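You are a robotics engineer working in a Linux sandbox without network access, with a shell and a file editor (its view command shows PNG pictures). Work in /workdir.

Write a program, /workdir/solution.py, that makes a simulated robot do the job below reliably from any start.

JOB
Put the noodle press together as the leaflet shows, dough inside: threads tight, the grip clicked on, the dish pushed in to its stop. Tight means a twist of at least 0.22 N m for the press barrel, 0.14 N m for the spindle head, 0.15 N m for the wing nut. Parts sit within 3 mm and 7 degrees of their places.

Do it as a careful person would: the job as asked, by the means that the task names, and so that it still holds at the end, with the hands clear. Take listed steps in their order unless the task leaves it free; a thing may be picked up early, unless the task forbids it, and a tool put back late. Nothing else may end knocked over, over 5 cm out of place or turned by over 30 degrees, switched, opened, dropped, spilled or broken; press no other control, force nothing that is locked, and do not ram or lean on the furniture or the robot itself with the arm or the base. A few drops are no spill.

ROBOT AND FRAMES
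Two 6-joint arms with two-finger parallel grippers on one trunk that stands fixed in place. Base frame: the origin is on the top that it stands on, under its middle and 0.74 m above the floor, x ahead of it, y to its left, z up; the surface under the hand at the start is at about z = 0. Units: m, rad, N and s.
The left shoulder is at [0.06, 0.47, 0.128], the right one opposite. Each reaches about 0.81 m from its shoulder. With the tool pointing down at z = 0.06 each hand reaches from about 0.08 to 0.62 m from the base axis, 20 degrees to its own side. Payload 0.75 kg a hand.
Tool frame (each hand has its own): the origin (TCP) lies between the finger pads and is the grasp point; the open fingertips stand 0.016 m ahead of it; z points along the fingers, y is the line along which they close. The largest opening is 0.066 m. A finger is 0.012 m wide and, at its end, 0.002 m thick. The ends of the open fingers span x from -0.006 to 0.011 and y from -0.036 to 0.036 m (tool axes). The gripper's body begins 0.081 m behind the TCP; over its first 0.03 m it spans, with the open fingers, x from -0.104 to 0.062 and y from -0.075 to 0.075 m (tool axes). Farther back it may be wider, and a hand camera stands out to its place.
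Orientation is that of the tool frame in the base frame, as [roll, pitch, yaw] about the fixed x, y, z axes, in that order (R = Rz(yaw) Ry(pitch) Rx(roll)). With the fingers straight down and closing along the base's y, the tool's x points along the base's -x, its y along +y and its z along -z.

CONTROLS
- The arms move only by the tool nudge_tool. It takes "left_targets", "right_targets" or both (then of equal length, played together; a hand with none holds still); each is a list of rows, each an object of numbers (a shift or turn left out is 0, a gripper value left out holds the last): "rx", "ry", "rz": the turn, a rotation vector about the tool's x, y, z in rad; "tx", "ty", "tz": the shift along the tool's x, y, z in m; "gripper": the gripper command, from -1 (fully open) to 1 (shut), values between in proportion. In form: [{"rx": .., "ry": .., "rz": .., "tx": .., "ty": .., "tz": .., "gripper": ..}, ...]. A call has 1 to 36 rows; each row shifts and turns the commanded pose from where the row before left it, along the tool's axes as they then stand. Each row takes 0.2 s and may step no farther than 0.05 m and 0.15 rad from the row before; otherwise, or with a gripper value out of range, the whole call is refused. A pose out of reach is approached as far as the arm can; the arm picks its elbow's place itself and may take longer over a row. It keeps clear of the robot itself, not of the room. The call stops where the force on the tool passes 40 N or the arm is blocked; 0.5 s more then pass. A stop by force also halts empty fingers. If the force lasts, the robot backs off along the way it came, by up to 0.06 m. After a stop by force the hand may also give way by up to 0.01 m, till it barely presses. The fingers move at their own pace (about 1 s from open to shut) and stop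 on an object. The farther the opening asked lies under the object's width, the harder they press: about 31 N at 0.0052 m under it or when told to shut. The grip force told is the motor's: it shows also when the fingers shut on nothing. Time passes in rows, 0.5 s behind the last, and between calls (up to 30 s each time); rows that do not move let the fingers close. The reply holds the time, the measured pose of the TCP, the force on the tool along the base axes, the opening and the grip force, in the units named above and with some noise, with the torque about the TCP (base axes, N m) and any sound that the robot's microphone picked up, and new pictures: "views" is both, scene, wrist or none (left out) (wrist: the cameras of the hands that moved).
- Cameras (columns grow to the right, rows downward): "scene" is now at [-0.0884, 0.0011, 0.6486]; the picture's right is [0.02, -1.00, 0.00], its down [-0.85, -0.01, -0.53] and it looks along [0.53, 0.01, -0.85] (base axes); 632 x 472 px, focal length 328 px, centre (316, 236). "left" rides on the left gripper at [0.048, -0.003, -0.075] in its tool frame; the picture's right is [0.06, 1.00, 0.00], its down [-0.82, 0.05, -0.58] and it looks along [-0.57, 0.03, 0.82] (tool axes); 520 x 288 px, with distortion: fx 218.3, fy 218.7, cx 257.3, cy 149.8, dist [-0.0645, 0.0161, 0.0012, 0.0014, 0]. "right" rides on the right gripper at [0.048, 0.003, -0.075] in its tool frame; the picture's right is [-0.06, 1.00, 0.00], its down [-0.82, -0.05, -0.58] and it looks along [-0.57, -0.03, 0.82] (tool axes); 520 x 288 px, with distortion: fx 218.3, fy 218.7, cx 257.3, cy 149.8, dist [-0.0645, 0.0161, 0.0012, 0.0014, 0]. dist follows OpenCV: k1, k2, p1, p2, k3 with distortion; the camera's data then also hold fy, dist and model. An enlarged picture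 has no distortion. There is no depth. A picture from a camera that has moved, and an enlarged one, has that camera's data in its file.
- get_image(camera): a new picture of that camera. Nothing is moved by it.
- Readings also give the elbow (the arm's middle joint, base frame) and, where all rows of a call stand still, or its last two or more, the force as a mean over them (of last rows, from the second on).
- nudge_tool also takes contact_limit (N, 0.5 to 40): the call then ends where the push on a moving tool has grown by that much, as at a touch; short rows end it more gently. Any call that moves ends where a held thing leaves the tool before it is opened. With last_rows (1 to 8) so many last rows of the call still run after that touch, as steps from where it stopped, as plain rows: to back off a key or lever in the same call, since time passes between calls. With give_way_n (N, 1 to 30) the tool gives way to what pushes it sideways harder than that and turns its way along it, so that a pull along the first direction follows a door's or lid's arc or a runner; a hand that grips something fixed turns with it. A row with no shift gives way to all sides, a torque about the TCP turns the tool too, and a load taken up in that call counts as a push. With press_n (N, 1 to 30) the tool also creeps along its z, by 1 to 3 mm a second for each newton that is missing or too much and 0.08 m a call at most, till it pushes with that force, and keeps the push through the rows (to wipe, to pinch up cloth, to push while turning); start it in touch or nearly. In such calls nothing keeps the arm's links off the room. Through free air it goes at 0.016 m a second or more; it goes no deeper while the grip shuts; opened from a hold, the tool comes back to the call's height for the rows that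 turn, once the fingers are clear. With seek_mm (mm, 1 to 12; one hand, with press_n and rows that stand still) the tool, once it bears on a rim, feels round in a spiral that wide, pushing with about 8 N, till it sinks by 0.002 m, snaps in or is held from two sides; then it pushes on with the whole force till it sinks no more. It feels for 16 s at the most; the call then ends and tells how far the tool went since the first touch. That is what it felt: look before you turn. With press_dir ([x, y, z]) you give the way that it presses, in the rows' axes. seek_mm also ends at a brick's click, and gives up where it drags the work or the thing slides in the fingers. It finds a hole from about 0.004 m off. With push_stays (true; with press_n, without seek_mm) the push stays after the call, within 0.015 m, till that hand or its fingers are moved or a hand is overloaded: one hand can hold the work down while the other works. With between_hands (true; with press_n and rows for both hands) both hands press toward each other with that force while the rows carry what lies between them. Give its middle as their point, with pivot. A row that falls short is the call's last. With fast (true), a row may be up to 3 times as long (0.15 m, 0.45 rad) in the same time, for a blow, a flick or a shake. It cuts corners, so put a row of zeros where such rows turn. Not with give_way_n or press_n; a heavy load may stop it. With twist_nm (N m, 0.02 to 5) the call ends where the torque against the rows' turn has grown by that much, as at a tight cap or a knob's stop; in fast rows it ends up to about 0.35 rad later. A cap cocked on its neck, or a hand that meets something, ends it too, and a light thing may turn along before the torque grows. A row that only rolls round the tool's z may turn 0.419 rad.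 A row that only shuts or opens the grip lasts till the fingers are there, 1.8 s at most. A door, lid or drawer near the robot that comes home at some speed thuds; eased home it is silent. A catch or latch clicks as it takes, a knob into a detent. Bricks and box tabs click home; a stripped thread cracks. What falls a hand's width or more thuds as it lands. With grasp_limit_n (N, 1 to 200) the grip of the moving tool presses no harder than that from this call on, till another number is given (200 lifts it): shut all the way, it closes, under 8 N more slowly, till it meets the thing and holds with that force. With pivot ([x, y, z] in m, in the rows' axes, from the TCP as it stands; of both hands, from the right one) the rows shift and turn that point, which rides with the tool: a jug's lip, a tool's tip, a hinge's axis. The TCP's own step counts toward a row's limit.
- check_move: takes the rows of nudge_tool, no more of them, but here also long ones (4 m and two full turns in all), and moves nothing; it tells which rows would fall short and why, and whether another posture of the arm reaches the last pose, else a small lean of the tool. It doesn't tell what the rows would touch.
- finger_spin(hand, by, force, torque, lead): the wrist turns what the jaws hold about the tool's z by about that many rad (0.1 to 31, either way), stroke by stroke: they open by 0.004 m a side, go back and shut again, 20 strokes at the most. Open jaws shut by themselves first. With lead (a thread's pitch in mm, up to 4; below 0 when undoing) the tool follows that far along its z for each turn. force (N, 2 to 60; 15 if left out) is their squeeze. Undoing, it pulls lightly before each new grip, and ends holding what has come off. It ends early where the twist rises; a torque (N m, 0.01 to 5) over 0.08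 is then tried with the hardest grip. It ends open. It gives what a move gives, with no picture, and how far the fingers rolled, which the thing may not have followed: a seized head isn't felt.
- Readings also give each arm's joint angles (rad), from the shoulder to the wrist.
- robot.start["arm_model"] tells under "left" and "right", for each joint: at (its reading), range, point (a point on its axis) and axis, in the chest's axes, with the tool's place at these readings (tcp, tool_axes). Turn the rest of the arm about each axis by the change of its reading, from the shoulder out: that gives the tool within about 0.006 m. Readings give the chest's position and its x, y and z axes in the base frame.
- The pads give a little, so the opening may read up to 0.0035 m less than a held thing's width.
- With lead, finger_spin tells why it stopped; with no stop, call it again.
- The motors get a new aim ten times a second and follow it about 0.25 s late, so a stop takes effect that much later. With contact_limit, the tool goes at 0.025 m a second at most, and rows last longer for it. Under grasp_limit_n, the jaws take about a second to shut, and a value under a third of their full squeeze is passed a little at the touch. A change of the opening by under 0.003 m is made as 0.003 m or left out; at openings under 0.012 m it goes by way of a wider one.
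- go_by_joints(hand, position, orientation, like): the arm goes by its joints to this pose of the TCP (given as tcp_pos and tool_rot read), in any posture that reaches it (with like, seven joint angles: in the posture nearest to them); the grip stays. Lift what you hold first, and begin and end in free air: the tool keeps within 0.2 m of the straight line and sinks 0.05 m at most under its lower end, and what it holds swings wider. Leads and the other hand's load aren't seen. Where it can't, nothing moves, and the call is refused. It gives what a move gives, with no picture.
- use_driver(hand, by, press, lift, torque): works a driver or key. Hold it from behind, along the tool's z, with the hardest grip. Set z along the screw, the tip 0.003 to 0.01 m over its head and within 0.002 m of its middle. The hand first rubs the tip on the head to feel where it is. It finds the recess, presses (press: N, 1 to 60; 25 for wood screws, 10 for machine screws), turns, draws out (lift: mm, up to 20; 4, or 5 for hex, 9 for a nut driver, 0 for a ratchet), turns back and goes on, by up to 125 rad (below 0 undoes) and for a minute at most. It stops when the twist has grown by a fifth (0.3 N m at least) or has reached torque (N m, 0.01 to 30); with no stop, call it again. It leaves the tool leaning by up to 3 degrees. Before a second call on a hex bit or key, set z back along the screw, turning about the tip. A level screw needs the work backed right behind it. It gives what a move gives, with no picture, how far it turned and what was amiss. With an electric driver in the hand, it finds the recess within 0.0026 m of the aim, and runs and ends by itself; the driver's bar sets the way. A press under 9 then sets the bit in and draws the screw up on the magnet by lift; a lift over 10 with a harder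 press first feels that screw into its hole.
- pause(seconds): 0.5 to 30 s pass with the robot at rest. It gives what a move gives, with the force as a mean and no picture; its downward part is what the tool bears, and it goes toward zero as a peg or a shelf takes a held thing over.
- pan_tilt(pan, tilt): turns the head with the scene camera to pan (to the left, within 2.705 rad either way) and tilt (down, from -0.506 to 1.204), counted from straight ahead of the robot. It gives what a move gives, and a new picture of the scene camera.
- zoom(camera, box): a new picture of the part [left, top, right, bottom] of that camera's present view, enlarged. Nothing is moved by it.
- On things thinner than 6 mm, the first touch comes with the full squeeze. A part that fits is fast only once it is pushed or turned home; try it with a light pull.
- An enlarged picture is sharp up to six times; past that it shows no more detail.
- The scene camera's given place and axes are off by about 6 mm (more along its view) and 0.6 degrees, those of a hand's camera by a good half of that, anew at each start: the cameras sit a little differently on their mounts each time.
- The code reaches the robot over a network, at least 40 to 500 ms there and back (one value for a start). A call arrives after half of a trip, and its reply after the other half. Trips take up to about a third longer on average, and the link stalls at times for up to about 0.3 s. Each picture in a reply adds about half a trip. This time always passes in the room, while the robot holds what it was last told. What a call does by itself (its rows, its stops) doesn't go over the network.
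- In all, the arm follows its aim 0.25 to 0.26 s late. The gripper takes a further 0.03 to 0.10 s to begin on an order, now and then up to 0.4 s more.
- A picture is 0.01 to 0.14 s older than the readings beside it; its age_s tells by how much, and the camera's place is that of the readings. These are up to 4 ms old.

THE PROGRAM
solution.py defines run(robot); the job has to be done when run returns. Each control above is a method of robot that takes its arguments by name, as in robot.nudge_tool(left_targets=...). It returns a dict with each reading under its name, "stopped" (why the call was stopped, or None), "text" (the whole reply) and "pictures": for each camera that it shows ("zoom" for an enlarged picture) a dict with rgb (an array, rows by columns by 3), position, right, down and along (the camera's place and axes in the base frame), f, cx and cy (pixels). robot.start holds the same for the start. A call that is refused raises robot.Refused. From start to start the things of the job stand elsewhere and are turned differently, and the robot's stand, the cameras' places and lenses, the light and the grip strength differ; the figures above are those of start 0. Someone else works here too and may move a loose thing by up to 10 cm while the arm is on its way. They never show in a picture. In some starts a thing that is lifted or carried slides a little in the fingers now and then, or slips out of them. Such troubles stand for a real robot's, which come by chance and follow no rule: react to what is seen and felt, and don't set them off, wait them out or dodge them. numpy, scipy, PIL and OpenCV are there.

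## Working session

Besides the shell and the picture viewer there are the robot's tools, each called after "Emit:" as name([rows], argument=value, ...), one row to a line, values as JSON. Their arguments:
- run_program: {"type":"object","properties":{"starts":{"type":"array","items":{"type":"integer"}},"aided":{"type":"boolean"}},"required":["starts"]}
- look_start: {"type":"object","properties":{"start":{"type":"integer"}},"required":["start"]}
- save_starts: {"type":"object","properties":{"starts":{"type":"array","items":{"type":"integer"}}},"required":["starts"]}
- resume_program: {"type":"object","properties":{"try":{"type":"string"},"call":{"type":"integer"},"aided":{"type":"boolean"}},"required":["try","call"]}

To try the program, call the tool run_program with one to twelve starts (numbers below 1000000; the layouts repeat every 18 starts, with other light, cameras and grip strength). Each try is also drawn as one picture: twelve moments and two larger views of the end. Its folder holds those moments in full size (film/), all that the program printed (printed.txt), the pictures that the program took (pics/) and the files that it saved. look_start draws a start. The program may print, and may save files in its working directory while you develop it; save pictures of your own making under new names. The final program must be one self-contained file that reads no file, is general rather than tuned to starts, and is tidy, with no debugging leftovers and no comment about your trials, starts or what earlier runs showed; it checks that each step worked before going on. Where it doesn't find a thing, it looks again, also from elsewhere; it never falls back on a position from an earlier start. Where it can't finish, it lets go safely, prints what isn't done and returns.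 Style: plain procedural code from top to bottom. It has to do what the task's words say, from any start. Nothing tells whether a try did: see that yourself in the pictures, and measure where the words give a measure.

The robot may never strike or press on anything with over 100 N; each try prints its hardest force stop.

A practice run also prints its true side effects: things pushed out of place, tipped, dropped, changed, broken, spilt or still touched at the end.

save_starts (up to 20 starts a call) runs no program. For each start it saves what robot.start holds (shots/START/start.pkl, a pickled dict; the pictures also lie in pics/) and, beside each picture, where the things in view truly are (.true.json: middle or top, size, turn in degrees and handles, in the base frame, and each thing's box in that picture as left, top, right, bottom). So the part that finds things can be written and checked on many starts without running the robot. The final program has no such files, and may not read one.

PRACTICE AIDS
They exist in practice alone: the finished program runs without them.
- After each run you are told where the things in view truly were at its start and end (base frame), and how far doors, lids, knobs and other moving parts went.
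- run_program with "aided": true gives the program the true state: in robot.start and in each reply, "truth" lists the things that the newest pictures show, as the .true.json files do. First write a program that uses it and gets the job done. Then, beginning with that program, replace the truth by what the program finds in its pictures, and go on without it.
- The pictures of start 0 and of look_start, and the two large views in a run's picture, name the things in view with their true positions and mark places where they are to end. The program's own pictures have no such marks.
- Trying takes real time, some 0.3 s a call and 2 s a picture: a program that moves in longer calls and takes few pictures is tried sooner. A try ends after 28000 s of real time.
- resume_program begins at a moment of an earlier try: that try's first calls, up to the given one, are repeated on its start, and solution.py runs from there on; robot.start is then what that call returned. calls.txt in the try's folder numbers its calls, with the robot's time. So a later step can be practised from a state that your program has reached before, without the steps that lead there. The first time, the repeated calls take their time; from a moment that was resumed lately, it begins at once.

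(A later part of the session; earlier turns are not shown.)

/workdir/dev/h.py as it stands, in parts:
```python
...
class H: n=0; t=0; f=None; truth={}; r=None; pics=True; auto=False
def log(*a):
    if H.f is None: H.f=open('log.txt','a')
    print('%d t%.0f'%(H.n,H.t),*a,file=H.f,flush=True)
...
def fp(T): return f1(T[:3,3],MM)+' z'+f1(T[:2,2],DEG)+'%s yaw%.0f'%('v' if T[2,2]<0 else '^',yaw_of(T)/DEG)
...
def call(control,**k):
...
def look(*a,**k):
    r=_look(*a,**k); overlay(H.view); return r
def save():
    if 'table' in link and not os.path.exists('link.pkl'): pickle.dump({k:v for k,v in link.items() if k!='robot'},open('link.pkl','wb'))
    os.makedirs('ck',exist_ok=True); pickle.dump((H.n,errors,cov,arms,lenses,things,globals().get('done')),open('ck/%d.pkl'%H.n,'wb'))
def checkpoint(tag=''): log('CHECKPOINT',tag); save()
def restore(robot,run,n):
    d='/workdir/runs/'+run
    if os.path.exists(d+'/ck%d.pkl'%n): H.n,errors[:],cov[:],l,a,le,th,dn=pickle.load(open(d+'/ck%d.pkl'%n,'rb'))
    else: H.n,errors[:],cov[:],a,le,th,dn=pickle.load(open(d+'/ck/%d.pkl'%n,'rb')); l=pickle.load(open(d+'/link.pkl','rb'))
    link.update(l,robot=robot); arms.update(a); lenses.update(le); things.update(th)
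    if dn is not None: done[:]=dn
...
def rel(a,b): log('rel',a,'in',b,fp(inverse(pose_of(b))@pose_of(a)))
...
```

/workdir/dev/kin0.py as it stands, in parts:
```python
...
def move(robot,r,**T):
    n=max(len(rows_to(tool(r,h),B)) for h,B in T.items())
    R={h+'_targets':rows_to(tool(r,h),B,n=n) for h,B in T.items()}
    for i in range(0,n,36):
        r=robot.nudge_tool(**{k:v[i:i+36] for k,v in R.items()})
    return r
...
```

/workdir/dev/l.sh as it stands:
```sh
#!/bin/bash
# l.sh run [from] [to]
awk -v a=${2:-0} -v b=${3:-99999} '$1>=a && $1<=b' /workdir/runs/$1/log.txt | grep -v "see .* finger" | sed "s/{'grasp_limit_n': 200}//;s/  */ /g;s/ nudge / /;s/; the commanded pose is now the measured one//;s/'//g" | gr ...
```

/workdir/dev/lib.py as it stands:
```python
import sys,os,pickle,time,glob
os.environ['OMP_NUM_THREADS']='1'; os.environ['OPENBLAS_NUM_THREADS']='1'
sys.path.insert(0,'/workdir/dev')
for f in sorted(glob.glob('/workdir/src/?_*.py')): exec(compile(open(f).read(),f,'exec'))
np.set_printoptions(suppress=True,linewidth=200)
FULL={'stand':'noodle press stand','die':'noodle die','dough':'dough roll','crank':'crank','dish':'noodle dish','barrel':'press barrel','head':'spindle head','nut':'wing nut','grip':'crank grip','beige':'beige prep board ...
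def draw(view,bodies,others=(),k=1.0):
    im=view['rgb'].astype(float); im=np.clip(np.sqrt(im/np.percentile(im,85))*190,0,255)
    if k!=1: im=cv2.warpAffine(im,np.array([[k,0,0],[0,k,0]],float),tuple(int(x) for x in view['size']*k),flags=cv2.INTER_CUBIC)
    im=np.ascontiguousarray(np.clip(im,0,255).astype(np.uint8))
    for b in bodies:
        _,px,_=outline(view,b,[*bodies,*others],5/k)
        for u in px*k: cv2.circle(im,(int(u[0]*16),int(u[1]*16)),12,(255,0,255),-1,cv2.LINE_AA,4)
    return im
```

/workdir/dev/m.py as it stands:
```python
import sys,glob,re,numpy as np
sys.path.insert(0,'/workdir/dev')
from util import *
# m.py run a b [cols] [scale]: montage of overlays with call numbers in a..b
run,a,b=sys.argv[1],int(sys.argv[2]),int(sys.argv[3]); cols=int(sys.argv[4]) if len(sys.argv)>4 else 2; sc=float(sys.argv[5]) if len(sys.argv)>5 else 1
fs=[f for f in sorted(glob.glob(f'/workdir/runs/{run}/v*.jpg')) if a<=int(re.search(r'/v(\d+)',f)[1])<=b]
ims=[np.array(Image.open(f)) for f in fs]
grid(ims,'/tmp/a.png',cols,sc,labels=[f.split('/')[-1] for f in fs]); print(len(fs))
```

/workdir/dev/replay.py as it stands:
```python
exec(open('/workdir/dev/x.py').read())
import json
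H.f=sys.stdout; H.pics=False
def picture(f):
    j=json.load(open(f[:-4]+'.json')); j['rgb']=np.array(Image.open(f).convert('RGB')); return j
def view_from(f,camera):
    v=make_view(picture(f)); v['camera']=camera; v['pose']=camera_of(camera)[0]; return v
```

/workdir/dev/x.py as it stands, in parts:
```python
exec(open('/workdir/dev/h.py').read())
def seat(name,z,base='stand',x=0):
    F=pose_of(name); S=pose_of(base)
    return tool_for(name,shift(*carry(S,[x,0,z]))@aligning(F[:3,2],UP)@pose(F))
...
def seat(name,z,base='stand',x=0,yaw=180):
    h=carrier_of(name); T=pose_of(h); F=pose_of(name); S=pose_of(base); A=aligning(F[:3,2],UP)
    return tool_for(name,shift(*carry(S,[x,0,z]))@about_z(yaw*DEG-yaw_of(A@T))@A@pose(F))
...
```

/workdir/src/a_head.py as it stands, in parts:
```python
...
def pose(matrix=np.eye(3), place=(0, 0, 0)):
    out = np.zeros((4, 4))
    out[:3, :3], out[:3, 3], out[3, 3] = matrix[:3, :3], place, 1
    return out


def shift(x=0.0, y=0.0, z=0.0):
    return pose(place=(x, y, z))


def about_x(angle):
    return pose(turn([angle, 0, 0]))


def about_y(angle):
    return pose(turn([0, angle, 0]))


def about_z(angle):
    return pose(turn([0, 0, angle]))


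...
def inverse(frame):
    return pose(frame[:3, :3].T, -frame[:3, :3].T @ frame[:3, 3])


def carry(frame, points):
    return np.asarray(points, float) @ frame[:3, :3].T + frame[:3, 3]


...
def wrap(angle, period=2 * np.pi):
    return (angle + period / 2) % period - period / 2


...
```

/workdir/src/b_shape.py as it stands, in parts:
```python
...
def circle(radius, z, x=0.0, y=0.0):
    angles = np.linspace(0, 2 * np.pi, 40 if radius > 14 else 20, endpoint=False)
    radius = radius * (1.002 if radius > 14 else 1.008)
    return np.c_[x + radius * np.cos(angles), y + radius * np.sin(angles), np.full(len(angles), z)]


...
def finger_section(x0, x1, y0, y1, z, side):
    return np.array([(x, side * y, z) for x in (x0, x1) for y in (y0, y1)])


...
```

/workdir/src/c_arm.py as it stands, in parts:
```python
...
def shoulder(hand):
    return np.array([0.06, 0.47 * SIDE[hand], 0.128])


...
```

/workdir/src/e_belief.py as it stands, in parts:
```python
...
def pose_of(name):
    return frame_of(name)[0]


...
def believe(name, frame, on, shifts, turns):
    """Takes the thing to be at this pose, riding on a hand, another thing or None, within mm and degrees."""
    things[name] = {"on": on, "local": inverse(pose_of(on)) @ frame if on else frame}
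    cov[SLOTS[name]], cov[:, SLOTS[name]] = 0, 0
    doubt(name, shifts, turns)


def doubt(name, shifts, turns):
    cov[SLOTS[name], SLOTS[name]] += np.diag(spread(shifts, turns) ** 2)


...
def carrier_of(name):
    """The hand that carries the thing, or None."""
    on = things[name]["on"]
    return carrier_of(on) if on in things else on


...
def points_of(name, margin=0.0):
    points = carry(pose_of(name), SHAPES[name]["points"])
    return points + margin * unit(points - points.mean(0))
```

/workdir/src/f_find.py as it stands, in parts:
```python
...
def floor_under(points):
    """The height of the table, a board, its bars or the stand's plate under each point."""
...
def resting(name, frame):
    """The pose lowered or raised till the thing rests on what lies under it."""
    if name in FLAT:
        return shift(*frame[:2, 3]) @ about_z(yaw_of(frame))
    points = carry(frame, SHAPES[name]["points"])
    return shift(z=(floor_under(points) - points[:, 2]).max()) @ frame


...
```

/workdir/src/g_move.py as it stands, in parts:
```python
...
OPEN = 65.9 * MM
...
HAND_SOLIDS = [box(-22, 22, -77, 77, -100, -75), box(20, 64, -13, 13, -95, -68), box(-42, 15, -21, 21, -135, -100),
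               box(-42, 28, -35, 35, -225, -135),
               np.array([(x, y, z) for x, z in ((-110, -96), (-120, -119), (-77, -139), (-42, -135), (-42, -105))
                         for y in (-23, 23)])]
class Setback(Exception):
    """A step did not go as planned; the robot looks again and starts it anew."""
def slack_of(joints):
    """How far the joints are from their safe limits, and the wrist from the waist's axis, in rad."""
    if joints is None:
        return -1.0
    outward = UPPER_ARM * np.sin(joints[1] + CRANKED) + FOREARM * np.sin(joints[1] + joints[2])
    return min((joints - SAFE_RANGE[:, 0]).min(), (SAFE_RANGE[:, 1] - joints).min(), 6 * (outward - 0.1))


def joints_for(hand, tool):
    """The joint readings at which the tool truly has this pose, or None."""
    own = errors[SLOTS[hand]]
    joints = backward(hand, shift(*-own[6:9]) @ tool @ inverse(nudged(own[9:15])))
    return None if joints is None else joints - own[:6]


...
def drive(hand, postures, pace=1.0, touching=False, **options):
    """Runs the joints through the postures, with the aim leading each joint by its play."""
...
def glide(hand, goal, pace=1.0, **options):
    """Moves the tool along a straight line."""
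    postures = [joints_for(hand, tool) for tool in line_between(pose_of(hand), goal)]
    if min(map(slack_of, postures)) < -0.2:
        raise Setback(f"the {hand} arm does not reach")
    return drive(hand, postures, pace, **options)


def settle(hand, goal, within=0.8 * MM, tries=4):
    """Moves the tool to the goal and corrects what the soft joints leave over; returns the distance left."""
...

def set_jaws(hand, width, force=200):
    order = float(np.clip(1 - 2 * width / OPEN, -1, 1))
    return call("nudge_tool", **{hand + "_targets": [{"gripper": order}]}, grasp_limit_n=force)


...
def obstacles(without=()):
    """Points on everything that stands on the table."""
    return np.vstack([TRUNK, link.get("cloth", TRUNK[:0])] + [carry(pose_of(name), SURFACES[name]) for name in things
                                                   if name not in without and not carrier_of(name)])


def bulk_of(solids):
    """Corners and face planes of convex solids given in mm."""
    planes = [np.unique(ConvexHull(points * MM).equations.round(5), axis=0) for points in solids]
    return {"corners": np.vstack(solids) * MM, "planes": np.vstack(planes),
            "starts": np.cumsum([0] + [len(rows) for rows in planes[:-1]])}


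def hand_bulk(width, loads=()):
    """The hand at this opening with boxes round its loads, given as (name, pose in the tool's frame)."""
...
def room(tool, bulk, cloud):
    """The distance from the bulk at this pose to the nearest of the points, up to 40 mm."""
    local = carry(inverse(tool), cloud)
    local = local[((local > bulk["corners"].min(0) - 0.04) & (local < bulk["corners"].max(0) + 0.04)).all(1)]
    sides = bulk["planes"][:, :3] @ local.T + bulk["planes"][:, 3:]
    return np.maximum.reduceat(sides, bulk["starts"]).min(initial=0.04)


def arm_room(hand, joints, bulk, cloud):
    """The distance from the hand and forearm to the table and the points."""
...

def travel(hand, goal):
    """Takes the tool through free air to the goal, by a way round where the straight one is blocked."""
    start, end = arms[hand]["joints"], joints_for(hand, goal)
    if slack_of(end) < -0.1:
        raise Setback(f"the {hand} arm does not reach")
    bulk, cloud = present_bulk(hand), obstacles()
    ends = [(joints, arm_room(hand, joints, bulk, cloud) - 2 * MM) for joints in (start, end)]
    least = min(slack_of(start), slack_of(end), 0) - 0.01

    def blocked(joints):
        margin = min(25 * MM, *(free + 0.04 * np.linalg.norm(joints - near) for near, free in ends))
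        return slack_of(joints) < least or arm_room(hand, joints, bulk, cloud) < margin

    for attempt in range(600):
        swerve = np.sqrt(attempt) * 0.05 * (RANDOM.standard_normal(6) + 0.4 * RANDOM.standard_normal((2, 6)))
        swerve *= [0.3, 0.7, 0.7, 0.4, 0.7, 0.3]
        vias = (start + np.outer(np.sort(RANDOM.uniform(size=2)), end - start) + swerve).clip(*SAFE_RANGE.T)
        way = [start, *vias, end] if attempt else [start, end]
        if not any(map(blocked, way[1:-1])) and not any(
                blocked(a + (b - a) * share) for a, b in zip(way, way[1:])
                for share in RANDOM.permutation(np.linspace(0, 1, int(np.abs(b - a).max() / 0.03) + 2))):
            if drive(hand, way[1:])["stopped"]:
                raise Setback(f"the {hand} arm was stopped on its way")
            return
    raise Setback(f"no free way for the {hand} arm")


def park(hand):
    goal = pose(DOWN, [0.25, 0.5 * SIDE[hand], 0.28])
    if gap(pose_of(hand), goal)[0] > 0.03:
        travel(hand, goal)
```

```bash
cd /workdir; cat > src/h_hold.py <<'E'


# ---------------------------------------------------------------- choosing a grasp

PINCH = np.array([1.0, 0, 9]) * MM
# Where each thing is pinched (mm), its width there (mm) and the squeeze (N); the crank has its pin as well.
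HOLDS = {"stand": ((0, 0, 53.5), 49, 200), "die": ((0, 0, 9.5), 48.2, 200), "barrel": ((0, 0, 48), 50.2, 200),
         "dough": ((0, 0, 32), 39, 2), "head": ((0, 0, 15), 57.8, 200), "crank": ((2, 0, 9.5), 22.6, 200),
         "nut": ((0, 0, 15), 39.8, 200), "grip": ((0, 0, 19), 21.5, 200), "dish": ((30, 34.3, 13), 2.8, 200),
         "pin": ((57.2, 0, 25), 7.6, 200)}
TILTS = np.array([sign * tilt for tilt in (15, 30, 40, 45, 50, 55, 70, 90, 110, 130, 135) for sign in (1, -1)] + [0]) * DEG
HOVER = 0.07
BODY = bulk_of(HAND_SOLIDS)


def grasp_at(point, azimuth, tilt=0.0, roll=0.0):
    """The tool's pose in a thing's frame that pinches it at the point (mm); tilt 0 is from straight above."""
    return shift(*np.array(point) * MM) @ about_z(azimuth) @ about_x(roll) @ about_y(tilt) @ DOWN @ shift(*-PINCH)


def grasps_of(name, frame, tilts=TILTS):
    """Ways to hold a thing that has this pose, with the fingers side by side and pointing more or less down."""
    upright = frame[2, 2] > 0.8
    hold = "pin" if name == "crank" and not upright else name
    point, width, force = HOLDS[hold]
    if name == "dish":
        ways = [(np.multiply(point, (end, side, 1)), azimuth, -12 * DEG * side * np.cos(azimuth))
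                for end in (1, -1) for side in (1, -1) for azimuth in (0, np.pi)]
    elif hold == "crank":
        ways = [(point, azimuth, 0) for azimuth in (0, np.pi)]
    elif hold == "nut":
        across = np.pi / 2 if upright else np.arctan2(frame[2, 1], frame[2, 0])
        ways = [(point, across + azimuth, 0) for azimuth in (0, np.pi)]
    else:
        across = np.arctan2(frame[2, 1], frame[2, 0])
        ways = [(point, across + azimuth, 0) for azimuth in np.arange(0, 360, 15 if abs(frame[2, 2]) > 0.8 else 180) * DEG]
    grasps = [{"pose": grasp_at(point, azimuth, tilt, roll), "hold": hold, "azimuth": azimuth, "tilt": tilt,
               "width": width * MM, "open": min(OPEN, (width + 20) * MM), "force": force}
              for point, azimuth, roll in ways for tilt in tilts]
    return [grasp for grasp in grasps if (frame @ grasp["pose"])[2, 2] < -0.6]


def finger_points(grasp):
    """Corners along the fingers' lower ends, open and shut."""
    return np.vstack([finger_section(-3 - 0.29 * up, 8 + 0.23 * up, 0, 2 + 0.42 * up, 16 - up, side) * MM
                      + [0, side * width / 2, 0] for up in (0, 6, 14) for side in (1, -1)
                      for width in (grasp["open"], grasp["width"])])


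def above_floor(frame, grasp):
    """The tool's pose for the grasp, drawn back so that the fingertips stay clear of what the thing lies on."""
    tool = frame @ grasp["pose"]
    points = carry(tool, finger_points(grasp))
    return tool @ shift(z=min(0, (points[:, 2] - floor_under(points) - 1.2 * MM).min()) / -tool[2, 2])


def ease_of(hand, tool, hover=HOVER):
    """How far from its joints' limits the arm stays at the pose and when hovering behind it."""
    return min(slack_of(joints_for(hand, tool @ shift(z=-back))) for back in (0, hover))


def room_for(hand, name, tool, opening):
    """The clearance of the fingers and of the rest of the arm at the pose and on the way to it."""
    parts, everything, bulk = obstacles((name, "beige", "blue")), obstacles((name,)), hand_bulk(opening)
    ways = [tool @ shift(z=-back) for back in (0, HOVER / 2, HOVER)]
    return (min(room(way, bulk, parts) for way in ways),
            min(arm_room(hand, joints_for(hand, way), BODY, everything) for way in ways))


def picks(name, frame, grasps, hands, count=30):
    """Those of the grasps that one of the arms can reach with room to spare, best first."""
    options = []
    for grasp in grasps:
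        for hand in hands:
            if ease_of(hand, frame @ grasp["pose"]) > 0:
                tool = above_floor(frame, grasp)
                ease, lifted = ease_of(hand, tool), gap(tool, frame @ grasp["pose"])[0] / MM
                if ease > 0 and lifted < 7:
                    cost = 3 * max(0, 0.4 - ease) + 0.15 * lifted + 1 + tool[2, 2] + RANDOM.uniform(0, 0.05)
                    options.append({**grasp, "hand": hand, "tool": tool, "cost": cost})
    found = []
    for option in sorted(options, key=lambda option: option["cost"]):
        fingers, body = room_for(option["hand"], name, option["tool"], option["open"])
        if fingers > 1.5 * MM and body > 5 * MM:
            option["cost"] += max(0, 1 - fingers / (12 * MM)) + max(0, 1 - body / (20 * MM))
            found.append(option)
            if len(found) == count:
                break
    return sorted(found, key=lambda option: option["cost"])


# ---------------------------------------------------------------- taking and setting down

def reattach(name, on, shifts, turns):
    believe(name, pose_of(name), on, shifts, turns)


def approach(name, grasp):
    """Brings the open hand close to a thing, looking at it twice on the way."""
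    hand = grasp["hand"]
    set_jaws(hand, grasp["open"])
    travel(hand, above_floor(pose_of(name), grasp) @ shift(z=-HOVER))
    for back in (HOVER, 0.03):
        settle(hand, above_floor(pose_of(name), grasp) @ shift(z=-back), 4 * MM, 2)
        doubt(name, [1, 1, 0], [0, 0, 1])
        if name not in look(hand, points_of(name, 0.02)):
            raise Setback(f"the {name} is not where it was")


def take(name, grasp):
    hand = grasp["hand"]
    approach(name, grasp)
    settle(hand, above_floor(pose_of(name), grasp), 1.2 * MM, 5)
    set_jaws(hand, 0, grasp["force"])
    if not -4.5 * MM < arms[hand]["width"] - grasp["width"] < 3 * MM:
        raise Setback(f"the {name} is not between the fingers")
    arms[hand]["held"] = arms[hand]["width"]
    offset = (inverse(pose_of(hand)) @ pose_of(name) @ grasp["pose"])[1, 3]
    believe(name, shift(*-offset * pose_of(hand)[:3, 1]) @ pose_of(name), hand, 1.0, 2.0)


def tool_for(name, frame):
    """The pose of the carrying tool that puts the thing at this pose."""
    return frame @ inverse(things[name]["local"])


def check_hold(name):
    """Makes sure that the thing is still held, and looks where it sits in the fingers."""
    hand = carrier_of(name)
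    if arms[hand]["width"] < 0.6 * arms[hand]["held"]:
        raise Setback(f"the {name} has left the fingers")
    for scale in (1, 3):
        doubt(name, np.multiply([1.5, 0.3, 1.5], scale), np.multiply([1, 3, 1], scale))
        if name in look(hand, points_of(name, 0.02)) or name == "dough":
            return
    raise Setback(f"the {name} has slid in the fingers")


def withdraw(hand, way, pace=1.0):
    """Shifts the tool by as much of this way as the arm can reach."""
    for share in np.linspace(1, 0.1, 10):
        goal = shift(*way * share) @ pose_of(hand)
        if slack_of(joints_for(hand, goal)) > -0.1:
            glide(hand, goal, pace)
            return


def lift(name):
    withdraw(carrier_of(name), 0.035 * UP, 0.6)
    check_hold(name)


def let_go(name, on, shifts, turns, back=0.06):
    """Eases the push, opens the fingers and draws the hand back."""
    hand = carrier_of(name)
    drive(hand, [arms[hand]["joints"]], touching=True)
    reattach(name, on, shifts, turns)
    set_jaws(hand, min(OPEN, arms[hand]["width"] + 18 * MM))
    withdraw(hand, -back * pose_of(hand)[:3, 2])


def set_down(name, frame):
    hand = carrier_of(name)
    travel(hand, tool_for(name, shift(z=0.03) @ frame))
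    check_hold(name)
    settle(hand, tool_for(name, shift(z=6 * MM) @ frame), 2 * MM, 3)
    for depth in (1, 3):
        glide(hand, tool_for(name, shift(z=-depth * MM) @ frame), touching=True)
    let_go(name, None, [2, 2, 0], [1, 1, 4])
    believe(name, resting(name, pose(frame, pose_of(name)[:3, 3])), None, [2, 2, 0.7], [1, 1, 4])
    if name not in look(hand, points_of(name, 0.02)):
        raise Setback(f"the {name} did not stay where it was set down")


# ---------------------------------------------------------------- fetching a part

# The tilt in degrees at which a part lies on its side.
SIDEWAYS = {"barrel": 94, "dough": 90, "head": 113, "pin": 90, "nut": 90, "grip": 87}
LEAN = (-56 * DEG, 46 * DEG)


def free_spots(name):
    """Level places on the table or a board with free room round them, as (x, y, z, room)."""
    spots = GRID[::10, ::10][cv2.erode(link["table"], np.ones((41, 41)))[::10, ::10] > 0]
    cloud = np.vstack([obstacles((name, "beige", "blue"))[::5, :2], link["reserved"]])
    rim = circle(1, 0)[::2] * (np.linalg.norm(SHAPES[name]["points"][:, :2], axis=1).max() + 10 * MM)
    found = []
    for x, y in spots[(spots[:, 0] > 0.1) & (np.abs(spots[:, 1]) < 0.5)]:
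        heights = floor_under(np.vstack([rim, 0.5 * rim]) + [x, y, 0])
        free = np.linalg.norm(cloud - [x, y], axis=1).min() - np.linalg.norm(rim[0])
        if np.ptp(heights) < MM and free > 0.012:
            found.append((x, y, heights[0], free))
    return np.array(found).reshape(-1, 4)


def place_for(name, grasp, pitch, spots, good):
    """A pose at one of the spots, for which good holds, where the hand can set the thing down; or None."""
    hand, rest = grasp["hand"], about_y(pitch) @ about_z(-grasp["azimuth"])
    rest = shift(*-carry(rest, SHAPES[name]["middle"]) * [1, 1, 0] * (name != "crank" or pitch != 0)) @ rest
    rest = shift(z=-carry(rest, SHAPES[name]["points"])[:, 2].min()) @ rest
    rests, tries = [about_z(heading) @ rest for heading in np.arange(12) * 30 * DEG], 0
    for x, y, z, _ in spots[np.linalg.norm(spots[:, :2] - shoulder(hand)[:2], axis=1) < 0.7]:
        frames = [shift(x, y, z) @ rest for rest in rests]
        eases = np.array([min(ease_of(hand, frame @ grasp["pose"]), 0.5) + RANDOM.uniform(0, 0.02) for frame in frames])
        for index in np.argsort(-eases)[:(eases > 0.12).sum()][:4]:
            fingers, body = room_for(hand, name, frames[index] @ grasp["pose"], grasp["open"])
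            if fingers > 12 * MM and body > 7 * MM and good(frames[index]):
                return frames[index]
            tries += 1
        if tries > 60:
            break
    return None


def next_move(name, hands, ready):
    """A grasp and a place that bring a part nearer to being ready for these hands: upright and within reach."""
    frame, spots = pose_of(name), free_spots(name)
    far = np.min([np.linalg.norm(spots[:, :2] - shoulder(hand)[:2], axis=1) for hand in hands], 0)
    costs = (0.5 * np.linalg.norm(spots[:, :2] - frame[:2, 3], axis=1) - 5 * np.minimum(spots[:, 3], 0.07)
             + 2 * np.maximum(np.abs(far - 0.39) - 0.07, 0) + RANDOM.uniform(0, 0.03, len(spots)))
    spots, far = spots[np.argsort(costs)], far[np.argsort(costs)]
    options = picks(name, frame, grasps_of(name, frame), SIDE, 200)
    lying = SIDEWAYS.get(options[0]["hold"], 0) * DEG if options else 0

    def can_stand(place):
        return picks(name, place, grasps_of(name, place, TILTS[(TILTS > LEAN[0]) & (TILTS < LEAN[1])]), SIDE, 1)

    for pitches, within, good in (([0], 0.57, ready), ([0], 1, lambda place: True), ({lying, -lying}, 1, can_stand)):
        moves = [(grasp, pitch) for grasp in options for pitch in pitches if LEAN[0] < grasp["tilt"] + pitch < LEAN[1]]
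        kinds = {(grasp["hand"], grasp["tilt"], pitch): (grasp, pitch) for grasp, pitch in moves[::-1]}
        for grasp, pitch in sorted(kinds.values(), key=lambda move: move[0]["cost"] + abs(move[0]["tilt"] + move[1]) / 2
                                   + 0.5 * (move[0]["hand"] not in hands)):
            place = place_for(name, grasp, pitch, spots[far < within], good)
            if place is not None:
                return grasp, place
    raise Setback(f"no arm can get at the {name}")


def move_on(name, hands, ready):
    grasp, place = next_move(name, hands, ready)
    take(name, grasp)
    lift(name)
    set_down(name, place)


def fetch(name, hands, grasps_for):
    """Takes a part with one of the grasps that it is mounted with, first standing it up or passing it on."""
    def ready(frame):
        if frame[2, 2] < 0.8:
            return []
        return sorted((option for hand in hands for option in picks(name, frame, grasps_for(hand, frame), [hand], 8)),
                      key=lambda option: option["cost"])

    for _ in range(5):
        options = ready(pose_of(name))
        if options:
            take(name, options[0])
            lift(name)
            return options[0]
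        move_on(name, hands, ready)
    raise Setback(f"the {name} does not get within reach")
E
python - <<'E'
s=open('/workdir/src/g_move.py').read()
s=s.replace('''    set_jaws''','''    set_jaws''')
s=s.replace('''    start, end = arms[hand]["joints"], joints_for(hand, goal)
''','''    for other in SIDE:
        if other != hand:
            park(other)
    move_freely(hand, goal)


def move_freely(hand, goal):
    start, end = arms[hand]["joints"], joints_for(hand, goal)
''').replace('''        travel(hand, goal)''','''        move_freely(hand, goal)''')
open('/workdir/src/g_move.py','w').write(s)
E
cat > /tmp/t.py <<'E'
exec(open('/workdir/dev/replay.py').read())
restore(None,'025_start0',362); link['reserved']=np.zeros((0,2))
n='nut'
def ready(frame): return frame[2,2]>0.8 and picks(n,frame,grasps_of(n,frame,[0]),['right'],1)
for k in range(3):
    if ready(pose_of(n)): break
    t=time.process_time(); g,F=next_move(n,['right'],ready); print(g['hand'],round(g['tilt']/DEG),fp(g['tool']),'->',fp(F),fp(F@g['pose']),time.process_time()-t); believe(n,F,None,1,1)
E
python /tmp/t.py
```

```text
right 70 [561.2 -303.1 19.0] z[20.2 -0.4]v yaw179 -> [394.7 -290.9 16.5] z[28.6 -49.6]^ yaw30 [403.3 -305.7 25.3] z[-9.8 17.0]v yaw-60 0.704637902
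right -55 [405.5 -309.5 24.0] z[-16.4 28.5]v yaw120 -> [400.0 -300.0 8.0] z[0.0 0.0]^ yaw30 [396.6 -294.1 29.0] z[23.5 -40.6]v yaw120 0.7444325539999999
```

```bash
cd /workdir; cat > solution.py <<'E'
exec(open('/workdir/dev/x.py').read())
def run(robot):
    H.auto=True; restore(robot,'025_start0',362); link['reserved']=np.zeros((0,2))
    h='right'; n='nut'
    fetch(n,[h],lambda hand,frame:grasps_of(n,frame,[0])); rel(n,h); checkpoint('held')
    at=lambda z:seat(n,z*MM,'head')
    travel(h,at(97)); check_hold(n)
    for z in (90,86):
        settle(h,at(z)); look(h,points_of(n,0.03)); rel(n,'head')
    checkpoint('above')
    for z in (80,76,72):
        glide(h,at(z),touching=True); rel(n,'head')
    look(h,points_of(n,0.03)); look('scene',points_of(n,0.03)); rel(n,'head'); checkpoint('on')
E
cat > dev/s.sh <<'E'
#!/bin/bash
# short log: s.sh run from to
W=${W:-160} /workdir/dev/l.sh "$@" | sed -E 's/ F \[[^]]*\]//; s/ Mz[-0-9.]*//; s/ (blue|beige) [0-9./]*//g; s/ cam [0-9./]*$//; s/^([0-9]+) t[0-9]+/\1/' | grep -v -E "see (left|right|scene)$"
E
chmod +x dev/s.sh
```

```text
(no output)
```

Emit:
resume_program(try="025_start0", call=362)

```text
start 0: the program crashed; ended at 597 s after 21 calls; force stops 0; side effects: none; picture: runs/026_start0/film.png
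truly, at the start (base frame, m): noodle press stand middle [0.419, -0.041, 0.028], turned -96.0 degrees; noodle die middle [0.396, 0.175, 0.013], turned 13.0 degrees; dough roll middle [0.338, 0.42, 0.027], turned 34.0 degrees; crank middle [0.376, -0.182, 0.025], turned -9.0 degrees; noodle dish middle [0.542, -0.417, 0.01], turned 153.0 degrees; press barrel middle [0.342, 0.291, 0.046], turned 86.0 degrees; spindle head middle [0.434, 0.331, 0.037], turned 147.0 degrees; wing nut middle [0.574, -0.302, 0.009], turned -91.0 degrees; crank grip middle [0.23, -0.18, 0.015], turned 140.0 degrees; beige prep board middle [0.402, 0.286, 0.004], turned -94.0 degrees; blue prep board middle [0.339, -0.323, 0.008], turned -86.0 degrees; noodle press leaflet middle [0.639, -0.028, 0.133], turned -90.0 degrees
truly, at the end (base frame, m): noodle press stand middle [0.243, -0.026, 0.028], turned -74.0 degrees; crank middle [0.292, -0.012, 0.173], turned 14.0 degrees; noodle dish middle [0.542, -0.417, 0.01], turned 153.0 degrees; press barrel middle [0.265, -0.02, 0.082], turned 71.0 degrees; spindle head middle [0.265, -0.02, 0.143], turned 104.0 degrees; wing nut middle [0.403, -0.298, 0.016], turned 30.0 degrees; crank grip middle [0.228, -0.181, 0.015], turned 136.0 degrees; blue prep board middle [0.335, -0.325, 0.008], turned -86.0 degrees; napkin middle [0.393, 0.553, 0.019], its own corners [[0.388, 0.567, 0.001], [0.329, 0.482, 0.001], [0.484, 0.516, 0.001], [0.448, 0.68, -0.017]], 23% lying open; noodle press leaflet middle [0.639, -0.028, 0.133], turned -90.0 degrees; beige prep board middle [0.402, 0.286, 0.004], turned -94.0 degrees
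Traceback (most recent call last):
  File "solution.py", line 5, in run
    fetch(n,[h],lambda hand,frame:grasps_of(n,frame,[0])); rel(n,h); checkpoint('held')
    ~~~~~^^^^^^^^^^^^^^^^^^^^^^^^^^^^^^^^^^^^^^^^^^^^^^^^
  File "/workdir/src/h_hold.py", line 260, in fetch
    move_on(name, hands, ready)
    ~~~~~~~^^^^^^^^^^^^^^^^^^^^
  File "/workdir/src/h_hold.py", line 243, in move_on
    set_down(name, place)
    ~~~~~~~~^^^^^^^^^^^^^
  File "/workdir/src/h_hold.py", line 172, in set_down
    raise Setback(f"the {name} did not stay where it was set down")
<run_path>.Setback: the nut did not stay where it was set down
```

```bash
cd /workdir; dev/s.sh 026_start0 | grep -v -E "^[0-9]+ R [1-9] .*w(59|60|65).[0-9]/0" ; python dev/m.py 026_start0 318 490 5 0.45
```

```text
364 L 11 [248.0 496.9 283.4] z[1.1 0.2]v yaw179 w65.9/0 
365 R 24 [533.6 -304.3 75.0] z[19.2 -0.6]v yaw179 w59.6/0 
368 see right dish 0.67/0.9 nut 0.83/1.0
370 see right dish 0.56/0.4 nut 0.81/0.4
372 R 1 [560.9 -305.7 19.1] z[19.5 -0.5]v yaw178 w38.5/31 
373 R 7 [559.4 -304.1 51.0] z[19.1 -0.2]v yaw178 w38.5/31 
374 see right nut 0.76/1.4
374 see right dish 0.63/0.4
375 R 33 [404.0 -308.4 55.2] z[-5.7 19.1]v yaw-62 w38.5/31 
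376 see right nut 0.82/0.2
377 R 6 [402.5 -305.0 31.9] z[-6.0 19.8]v yaw-62 w38.5/31 
378 R 4 [402.7 -304.5 28.5] z[-6.1 20.0]v yaw-61 w38.5/31 
379 R 4 [402.7 -304.6 28.4] z[-6.0 20.1]v yaw-61 w38.5/31 
380 R 4 [402.7 -304.6 28.4] z[-6.0 20.1]v yaw-61 w38.5/31 
381 R 1 [404.2 -304.0 29.3] z[-5.8 20.3]v yaw-61 w55.9/0 
382 R 9 [411.3 -324.0 85.7] z[-5.8 20.6]v yaw-61 w56.6/0 
383 see right NONE

5
```

View /tmp/a.png

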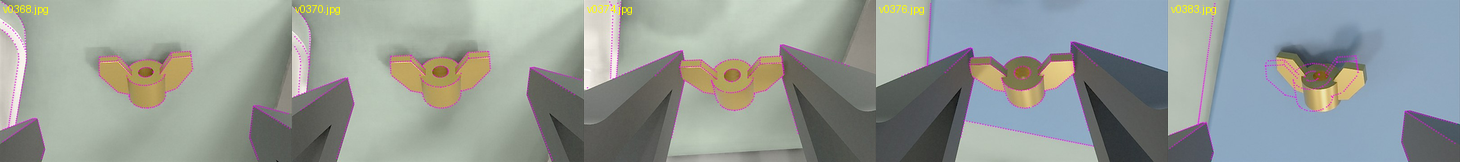

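```bash
cd /workdir; python - <<'E'
s=open('src/h_hold.py').read()
s=s.replace('''def approach(name, grasp):''','''def spot(name, camera, shifts, turns):
    """Looks for a thing where it should be, then more widely; tells whether it was seen."""
    for scale in (1, 3):
        doubt(name, np.multiply(shifts, scale), np.multiply(turns, scale))
        if name in look(camera, points_of(name, 0.02)):
            return True
    return False


def approach(name, grasp):''')
s=s.replace('''        doubt(name, [1, 1, 0], [0, 0, 1])
        if name not in look(hand, points_of(name, 0.02)):
            raise Setback(f"the {name} is not where it was")''','''        if not spot(name, hand, [1.5, 1.5, 0.2], [1, 1, 2]):
            raise Setback(f"the {name} is not where it was")''')
s=s.replace('''    for scale in (1, 3):
        doubt(name, np.multiply([1.5, 0.3, 1.5], scale), np.multiply([1, 3, 1], scale))
        if name in look(hand, points_of(name, 0.02)) or name == "dough":
            return
    raise Setback(f"the {name} has slid in the fingers")''','''    if not spot(name, hand, [1.5, 0.3, 1.5], [1, 3, 1]) and name != "dough":
        raise Setback(f"the {name} has slid in the fingers")''')
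s=s.replace('''    believe(name, resting(name, pose(frame, pose_of(name)[:3, 3])), None, [2, 2, 0.7], [1, 1, 4])
    if name not in look(hand, points_of(name, 0.02)):''','''    believe(name, resting(name, pose(frame, pose_of(name)[:3, 3])), None, 0.7, 1)
    if not spot(name, hand, [2, 2, 0.2], [1, 1, 4] if frame[2, 2] > 0.9 else [7, 7, 4]):''')
s=s.replace('''def move_on(name, hands, ready):
    grasp, place = next_move(name, hands, ready)
    take(name, grasp)
    lift(name)
    set_down(name, place)
''','''def level_wings(grasp):
    """Presses on both wings of the lying nut, so that it rolls till they are level."""
    hand = grasp["hand"]
    approach("nut", grasp)
    set_jaws(hand, 28 * MM)
    frame = pose_of("nut")
    tool = frame @ grasp["pose"]
    tip = min(carry(tool, np.array([[-3, 0, 16], [8, 0, 16]]) * MM), key=lambda point: point[2])
    drift = 4 * MM * frame[2, 0] * frame[:3, 0]
    tool = shift(*carry(frame, [0, 0, 9 * MM]) + drift - tip) @ tool
    settle(hand, shift(z=12 * MM) @ tool, 1.2 * MM)
    glide(hand, shift(z=-2 * MM) @ tool, 0.3, touching=True)
    glide(hand, shift(z=20 * MM) @ tool, 0.6)
    set_jaws(hand, grasp["open"])
    level = frame @ about_z(wrap(grasp["azimuth"] - np.pi / 2, np.pi))
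    believe("nut", shift(*2 * drift * [1, 1, 0]) @ level, None, 0.7, 1)
    if not spot("nut", hand, [1.5, 1.5, 0.2], [7, 7, 4]):
        raise Setback("the nut has rolled away")


def move_on(name, hands, ready):
    grasp, place = next_move(name, hands, ready)
    if name == "nut" and pose_of(name)[2, 2] < 0.8 and abs(pose_of(name)[2, 0]) > 0.15:
        level_wings(grasp)
    else:
        take(name, grasp)
        lift(name)
        set_down(name, place)
''').replace("for _ in range(5):\n        options = ready","for _ in range(7):\n        options = ready")
open('src/h_hold.py','w').write(s)
s=open('solution.py').read()
s=s.replace("'025_start0',362","'026_start0',382").replace("    fetch(n,","    log(spot(n,h,[2,2,.2],[7,7,4]),fp(pose_of(n)),pose_of(n)[2,0])\n    fetch(n,")
open('solution.py','w').write(s)
s=open('dev/h.py').read()
s=s.replace("if 'table' in link and not os.path.exists('link.pkl'):","if 'table' in link and (not os.path.exists('link.pkl') or H.n%25==0):")
open('dev/h.py','w').write(s)
E
```

```text
(no output)
```

Emit:
resume_program(try="026_start0", call=382)

```text
start 0: the program crashed; ended at 702 s after 78 calls; force stops 0; side effects: none; picture: runs/027_start0/film.png
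truly, at the start (base frame, m): noodle press stand middle [0.419, -0.041, 0.028], turned -96.0 degrees; noodle die middle [0.396, 0.175, 0.013], turned 13.0 degrees; dough roll middle [0.338, 0.42, 0.027], turned 34.0 degrees; crank middle [0.376, -0.182, 0.025], turned -9.0 degrees; noodle dish middle [0.542, -0.417, 0.01], turned 153.0 degrees; press barrel middle [0.342, 0.291, 0.046], turned 86.0 degrees; spindle head middle [0.434, 0.331, 0.037], turned 147.0 degrees; wing nut middle [0.574, -0.302, 0.009], turned -91.0 degrees; crank grip middle [0.23, -0.18, 0.015], turned 140.0 degrees; beige prep board middle [0.402, 0.286, 0.004], turned -94.0 degrees; blue prep board middle [0.339, -0.323, 0.008], turned -86.0 degrees; noodle press leaflet middle [0.639, -0.028, 0.133], turned -90.0 degrees
truly, at the end (base frame, m): noodle press stand middle [0.243, -0.026, 0.028], turned -74.0 degrees; crank middle [0.292, -0.012, 0.173], turned 14.0 degrees; noodle dish middle [0.542, -0.417, 0.01], turned 153.0 degrees; press barrel middle [0.265, -0.02, 0.082], turned 71.0 degrees; spindle head middle [0.265, -0.02, 0.143], turned 104.0 degrees; wing nut middle [0.392, -0.3, 0.016], turned 28.0 degrees; crank grip middle [0.228, -0.181, 0.015], turned 137.0 degrees; blue prep board middle [0.334, -0.325, 0.008], turned -86.0 degrees; napkin middle [0.393, 0.553, 0.019], its own corners [[0.388, 0.567, 0.001], [0.329, 0.482, 0.001], [0.484, 0.516, 0.001], [0.448, 0.68, -0.017]], 23% lying open; noodle press leaflet middle [0.639, -0.028, 0.133], turned -90.0 degrees; beige prep board middle [0.402, 0.286, 0.004], turned -94.0 degrees
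Traceback (most recent call last):
  File "solution.py", line 6, in run
    fetch(n,[h],lambda hand,frame:grasps_of(n,frame,[0])); rel(n,h); checkpoint('held')
    ~~~~~^^^^^^^^^^^^^^^^^^^^^^^^^^^^^^^^^^^^^^^^^^^^^^^^
  File "/workdir/src/h_hold.py", line 289, in fetch
    raise Setback(f"the {name} does not get within reach")
<run_path>.Setback: the nut does not get within reach
```

```bash
cd /workdir; dev/s.sh 027_start0 | grep -v -E "^[0-9]+ R [1-9] .*w(59|60|65).[0-9]/0" ; python dev/m.py 027_start0 318 490 5 0.45
```

```text
383 see right nut 0.84/3.6
383 True [391.4 -290.3 16.8] z[33.7 -46.4]^ yaw36 -0.30223741281290195
385 R 31 [428.0 -338.4 82.9] z[-18.9 26.5]v yaw126 w60.3/0 
386 see right nut 0.83/1.6
388 see right nut 0.82/0.6
389 R 1 [418.1 -322.2 47.8] z[-19.2 26.1]v yaw126 w28.1/0 
390 R 6 [404.5 -304.3 45.0] z[-18.9 26.0]v yaw126 w28.1/0 
391 R 5 [404.5 -303.3 34.3] z[-18.7 26.3]v yaw127 w28.1/0 
392 R 5 [404.8 -303.9 52.1] z[-18.8 26.1]v yaw127 w28.1/0 
394 see right nut 0.85/2.5
397 see right nut 0.88/0.6
399 see right nut 0.83/0.5
400 R 1 [414.6 -322.5 47.4] z[-19.3 26.2]v yaw127 w28.1/0 
401 R 6 [403.9 -304.8 45.1] z[-19.4 26.1]v yaw127 w28.1/0 
402 R 5 [403.0 -304.8 33.8] z[-18.8 26.5]v yaw127 w28.5/0 
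403 R 5 [402.6 -305.6 51.6] z[-18.9 26.2]v yaw127 w28.1/0 
405 see right nut 0.85/3.6
408 see right nut 0.87/0.6
410 see right nut 0.83/0.4
411 R 1 [414.5 -323.3 49.3] z[-19.1 26.5]v yaw127 w28.1/0 
412 R 6 [403.7 -304.4 45.1] z[-18.8 26.4]v yaw127 w28.1/0 
413 R 5 [404.2 -303.3 31.4] z[-18.5 26.6]v yaw127 w28.1/1 
414 R 6 [402.0 -304.1 52.3] z[-18.6 26.3]v yaw127 w28.1/0 
416 see right nut 0.81/4.7
419 see right nut 0.88/0.9
421 see right nut 0.83/0.2
422 R 1 [410.9 -324.6 48.3] z[-17.8 27.6]v yaw123 w28.1/0 
423 R 6 [401.4 -305.0 44.7] z[-17.6 27.5]v yaw123 w28.1/0 
424 R 5 [401.0 -304.6 34.0] z[-17.7 27.4]v yaw124 w28.1/0 
425 R 5 [402.4 -304.2 53.0] z[-17.8 27.1]v yaw124 w28.1/0 
427 see right nut 0.82/4.2
430 see right nut 0.87/0.4
432 see right nut 0.83/0.5
433 R 1 [410.3 -324.1 47.4] z[-17.3 27.5]v yaw121 w28.1/0 
434 R 6 [401.1 -304.9 45.2] z[-17.2 27.3]v yaw122 w28.1/0 
435 R 5 [400.9 -304.1 33.8] z[-17.2 28.2]v yaw122 w28.5/0 
436 R 5 [401.3 -305.1 52.0] z[-17.0 27.8]v yaw122 w28.1/0 
438 see right nut 0.83/3.6
441 see right nut 0.88/0.7
443 see right nut 0.83/0.2
444 R 1 [408.9 -325.6 47.9] z[-16.4 27.8]v yaw121 w28.1/0 
445 R 6 [399.8 -306.2 44.0] z[-16.4 28.2]v yaw121 w28.1/0 
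446 R 5 [400.7 -305.0 34.0] z[-16.3 28.4]v yaw121 w28.1/0 
447 R 5 [400.0 -304.8 51.4] z[-15.9 28.1]v yaw121 w28.1/0 
449 see right nut 0.82/3.6
452 see right nut 0.88/0.7
454 see right nut 0.82/0.1
455 R 1 [408.4 -326.0 47.5] z[-16.3 28.4]v yaw120 w28.1/0 
456 R 6 [400.2 -305.6 43.4] z[-15.6 28.3]v yaw121 w28.1/0 
457 R 5 [400.2 -304.6 34.2] z[-15.5 28.4]v yaw121 w28.5/0 
458 R 5 [399.8 -304.2 51.6] z[-15.7 28.2]v yaw121 w28.1/0 
460 see right nut 0.80/4.2

22
```

View /tmp/a.png

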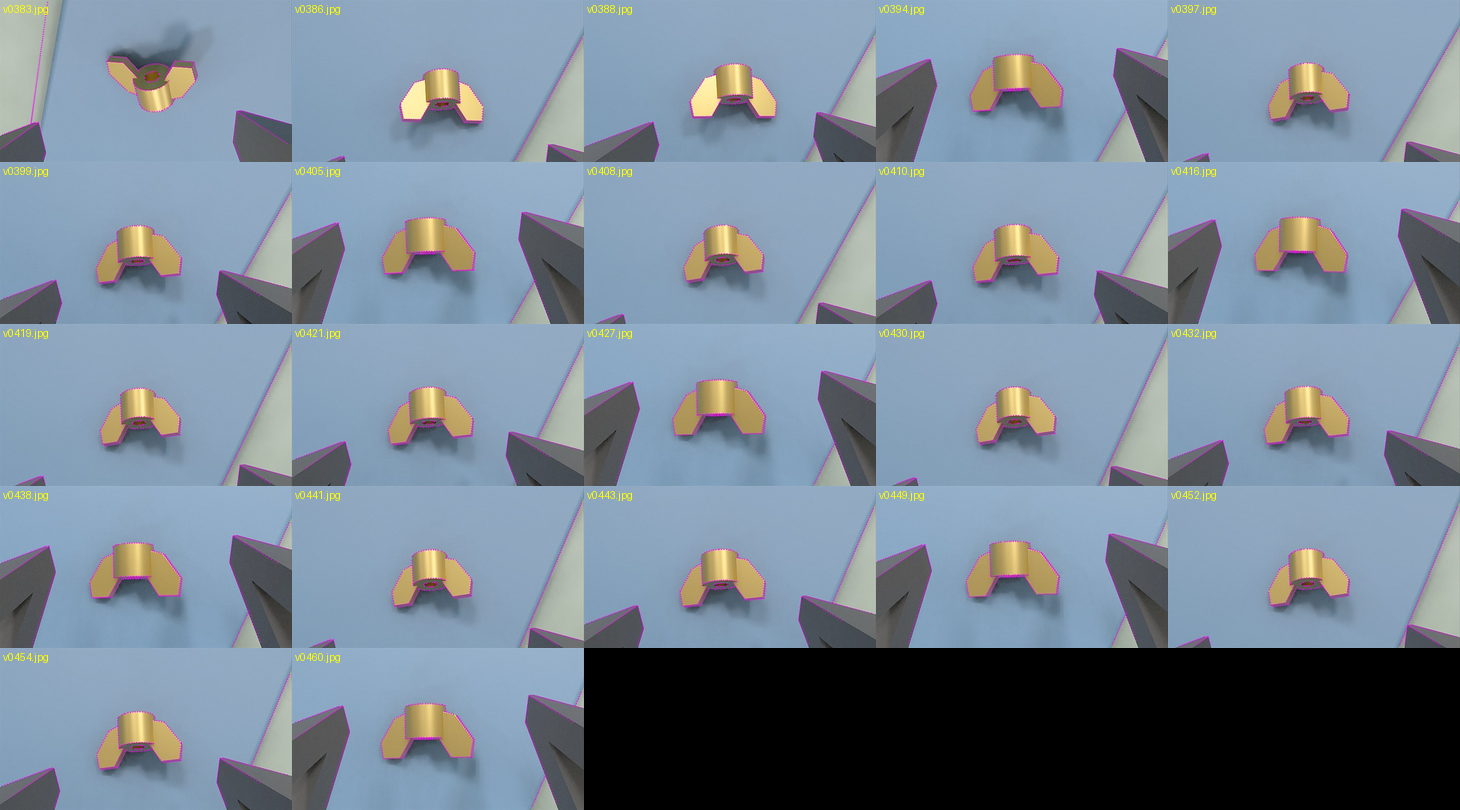

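```bash
cd /workdir; cat > solution.py <<'E'
exec(open('/workdir/dev/x.py').read())
def run(robot):
    H.auto=True; restore(robot,'027_start0',388); link['reserved']=np.zeros((0,2))
    h='right'; n='nut'
    for share,opening,tilt in ((1,48,-50),(0.5,50,-50),(0,56,-50),(1,48,-55),(0.5,50,-55),(0,56,-55)):
        F=pose_of(n); g=grasps_of(n,F,[tilt*DEG])[0]; d=wrap(g['azimuth']-np.pi/2,np.pi)
        g['pose']=about_z(-share*d)@g['pose']; g['open']=opening*MM; g['hand']=h
        log('VARIANT',share,opening,tilt,'roll %.0f'%(d/DEG))
        set_jaws(h,g['open'])
        def goal():
            T=pose_of(n)@g['pose']; p=carry(T,finger_points(g)); return shift(z=-(p[:,2]-floor_under(p)).min())@T
        settle(h,shift(z=0.02)@goal(),2*MM,2); spot(n,h,[1,1,.2],[3,3,2])
        settle(h,shift(z=0.004)@goal(),1*MM,4); glide(h,shift(z=-0.002)@goal(),touching=True); log('goal',fp(goal()))
        set_jaws(h,0); T=pose_of(h); arms[h]['held']=arms[h]['width']; reattach(n,h,1,3)
        withdraw(h,0.03*UP); log(spot(n,h,[1.5,1,1.5],[3,3,3])); log('in hand',fp(inverse(pose_of(n))@pose_of(h)))
        call('pause',seconds=8); log(spot(n,h,[1.5,1,1.5],[3,3,3])); log('in hand',fp(inverse(pose_of(n))@pose_of(h)))
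        glide(h,shift(z=0.002)@T,touching=True); let_go(n,None,1,1,0.03); call('pause',seconds=2)
        believe(n,F,None,1,1)
        if not spot(n,h,[3,3,.2],[10,10,5]): break
E
```

```text
(no output)
```

Emit:
resume_program(try="027_start0", call=388)

```text
start 0: the program ran to its end; ended at 671 s after 38 calls; force stops 0; side effects: none; picture: runs/028_start0/film.png
truly, at the start (base frame, m): noodle press stand middle [0.419, -0.041, 0.028], turned -96.0 degrees; noodle die middle [0.396, 0.175, 0.013], turned 13.0 degrees; dough roll middle [0.338, 0.42, 0.027], turned 34.0 degrees; crank middle [0.376, -0.182, 0.025], turned -9.0 degrees; noodle dish middle [0.542, -0.417, 0.01], turned 153.0 degrees; press barrel middle [0.342, 0.291, 0.046], turned 86.0 degrees; spindle head middle [0.434, 0.331, 0.037], turned 147.0 degrees; wing nut middle [0.574, -0.302, 0.009], turned -91.0 degrees; crank grip middle [0.23, -0.18, 0.015], turned 140.0 degrees; beige prep board middle [0.402, 0.286, 0.004], turned -94.0 degrees; blue prep board middle [0.339, -0.323, 0.008], turned -86.0 degrees; noodle press leaflet middle [0.639, -0.028, 0.133], turned -90.0 degrees
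truly, at the end (base frame, m): noodle press stand middle [0.243, -0.026, 0.028], turned -74.0 degrees; crank middle [0.292, -0.012, 0.173], turned 14.0 degrees; noodle dish middle [0.542, -0.417, 0.01], turned 153.0 degrees; press barrel middle [0.265, -0.02, 0.082], turned 71.0 degrees; spindle head middle [0.265, -0.02, 0.143], turned 104.0 degrees; wing nut middle [0.399, -0.295, 0.016], turned 38.0 degrees; crank grip middle [0.229, -0.179, 0.015], turned 139.0 degrees; blue prep board middle [0.337, -0.323, 0.008], turned -85.0 degrees; napkin middle [0.393, 0.553, 0.019], its own corners [[0.388, 0.567, 0.001], [0.329, 0.482, 0.001], [0.484, 0.516, 0.001], [0.448, 0.68, -0.017]], 23% lying open; noodle press leaflet middle [0.639, -0.028, 0.133], turned -90.0 degrees; beige prep board middle [0.402, 0.286, 0.004], turned -94.0 degrees
```

```bash
cd /workdir; dev/s.sh 028_start0 | grep -E "VARIANT|goal|in hand|/3[0-9]|/2[0-9]|False" ; python dev/m.py 028_start0 318 590 8 0.28
```

```text
388 VARIANT 1 48 -50 roll 17
395 goal [409.5 -307.3 29.6] z[-32.5 21.6]v yaw112
396 R 1 [410.6 -307.0 28.8] z[-32.4 21.7]v yaw112 w38.1/31 
397 R 7 [411.0 -307.1 58.4] z[-32.4 21.7]v yaw112 w38.1/31 
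398 in hand [0.9 13.0 24.8] z[-2.6 -45.3]v yaw98
400 in hand [1.0 13.1 24.9] z[-2.8 -45.3]v yaw98
401 R 6 [409.4 -307.3 29.8] z[-32.6 21.5]v yaw112 w38.1/31 
402 R 3 [409.2 -307.4 29.6] z[-32.6 21.5]v yaw112 w38.1/31 
406 VARIANT 0.5 50 -50 roll 19
414 goal [406.4 -305.6 26.1] z[-24.0 28.3]v yaw113
415 R 1 [407.6 -305.3 25.9] z[-24.0 28.4]v yaw113 w38.5/31 
416 R 7 [408.5 -305.5 55.6] z[-24.0 28.2]v yaw114 w38.1/30 
417 in hand [-2.5 8.6 25.2] z[11.0 -42.5]v yaw92
419 in hand [-2.5 8.7 25.3] z[11.1 -42.5]v yaw92
420 R 6 [407.7 -304.5 28.7] z[-23.8 28.5]v yaw113 w38.1/30 
421 R 3 [407.5 -304.5 28.5] z[-23.8 28.5]v yaw113 w38.1/30 
9
```

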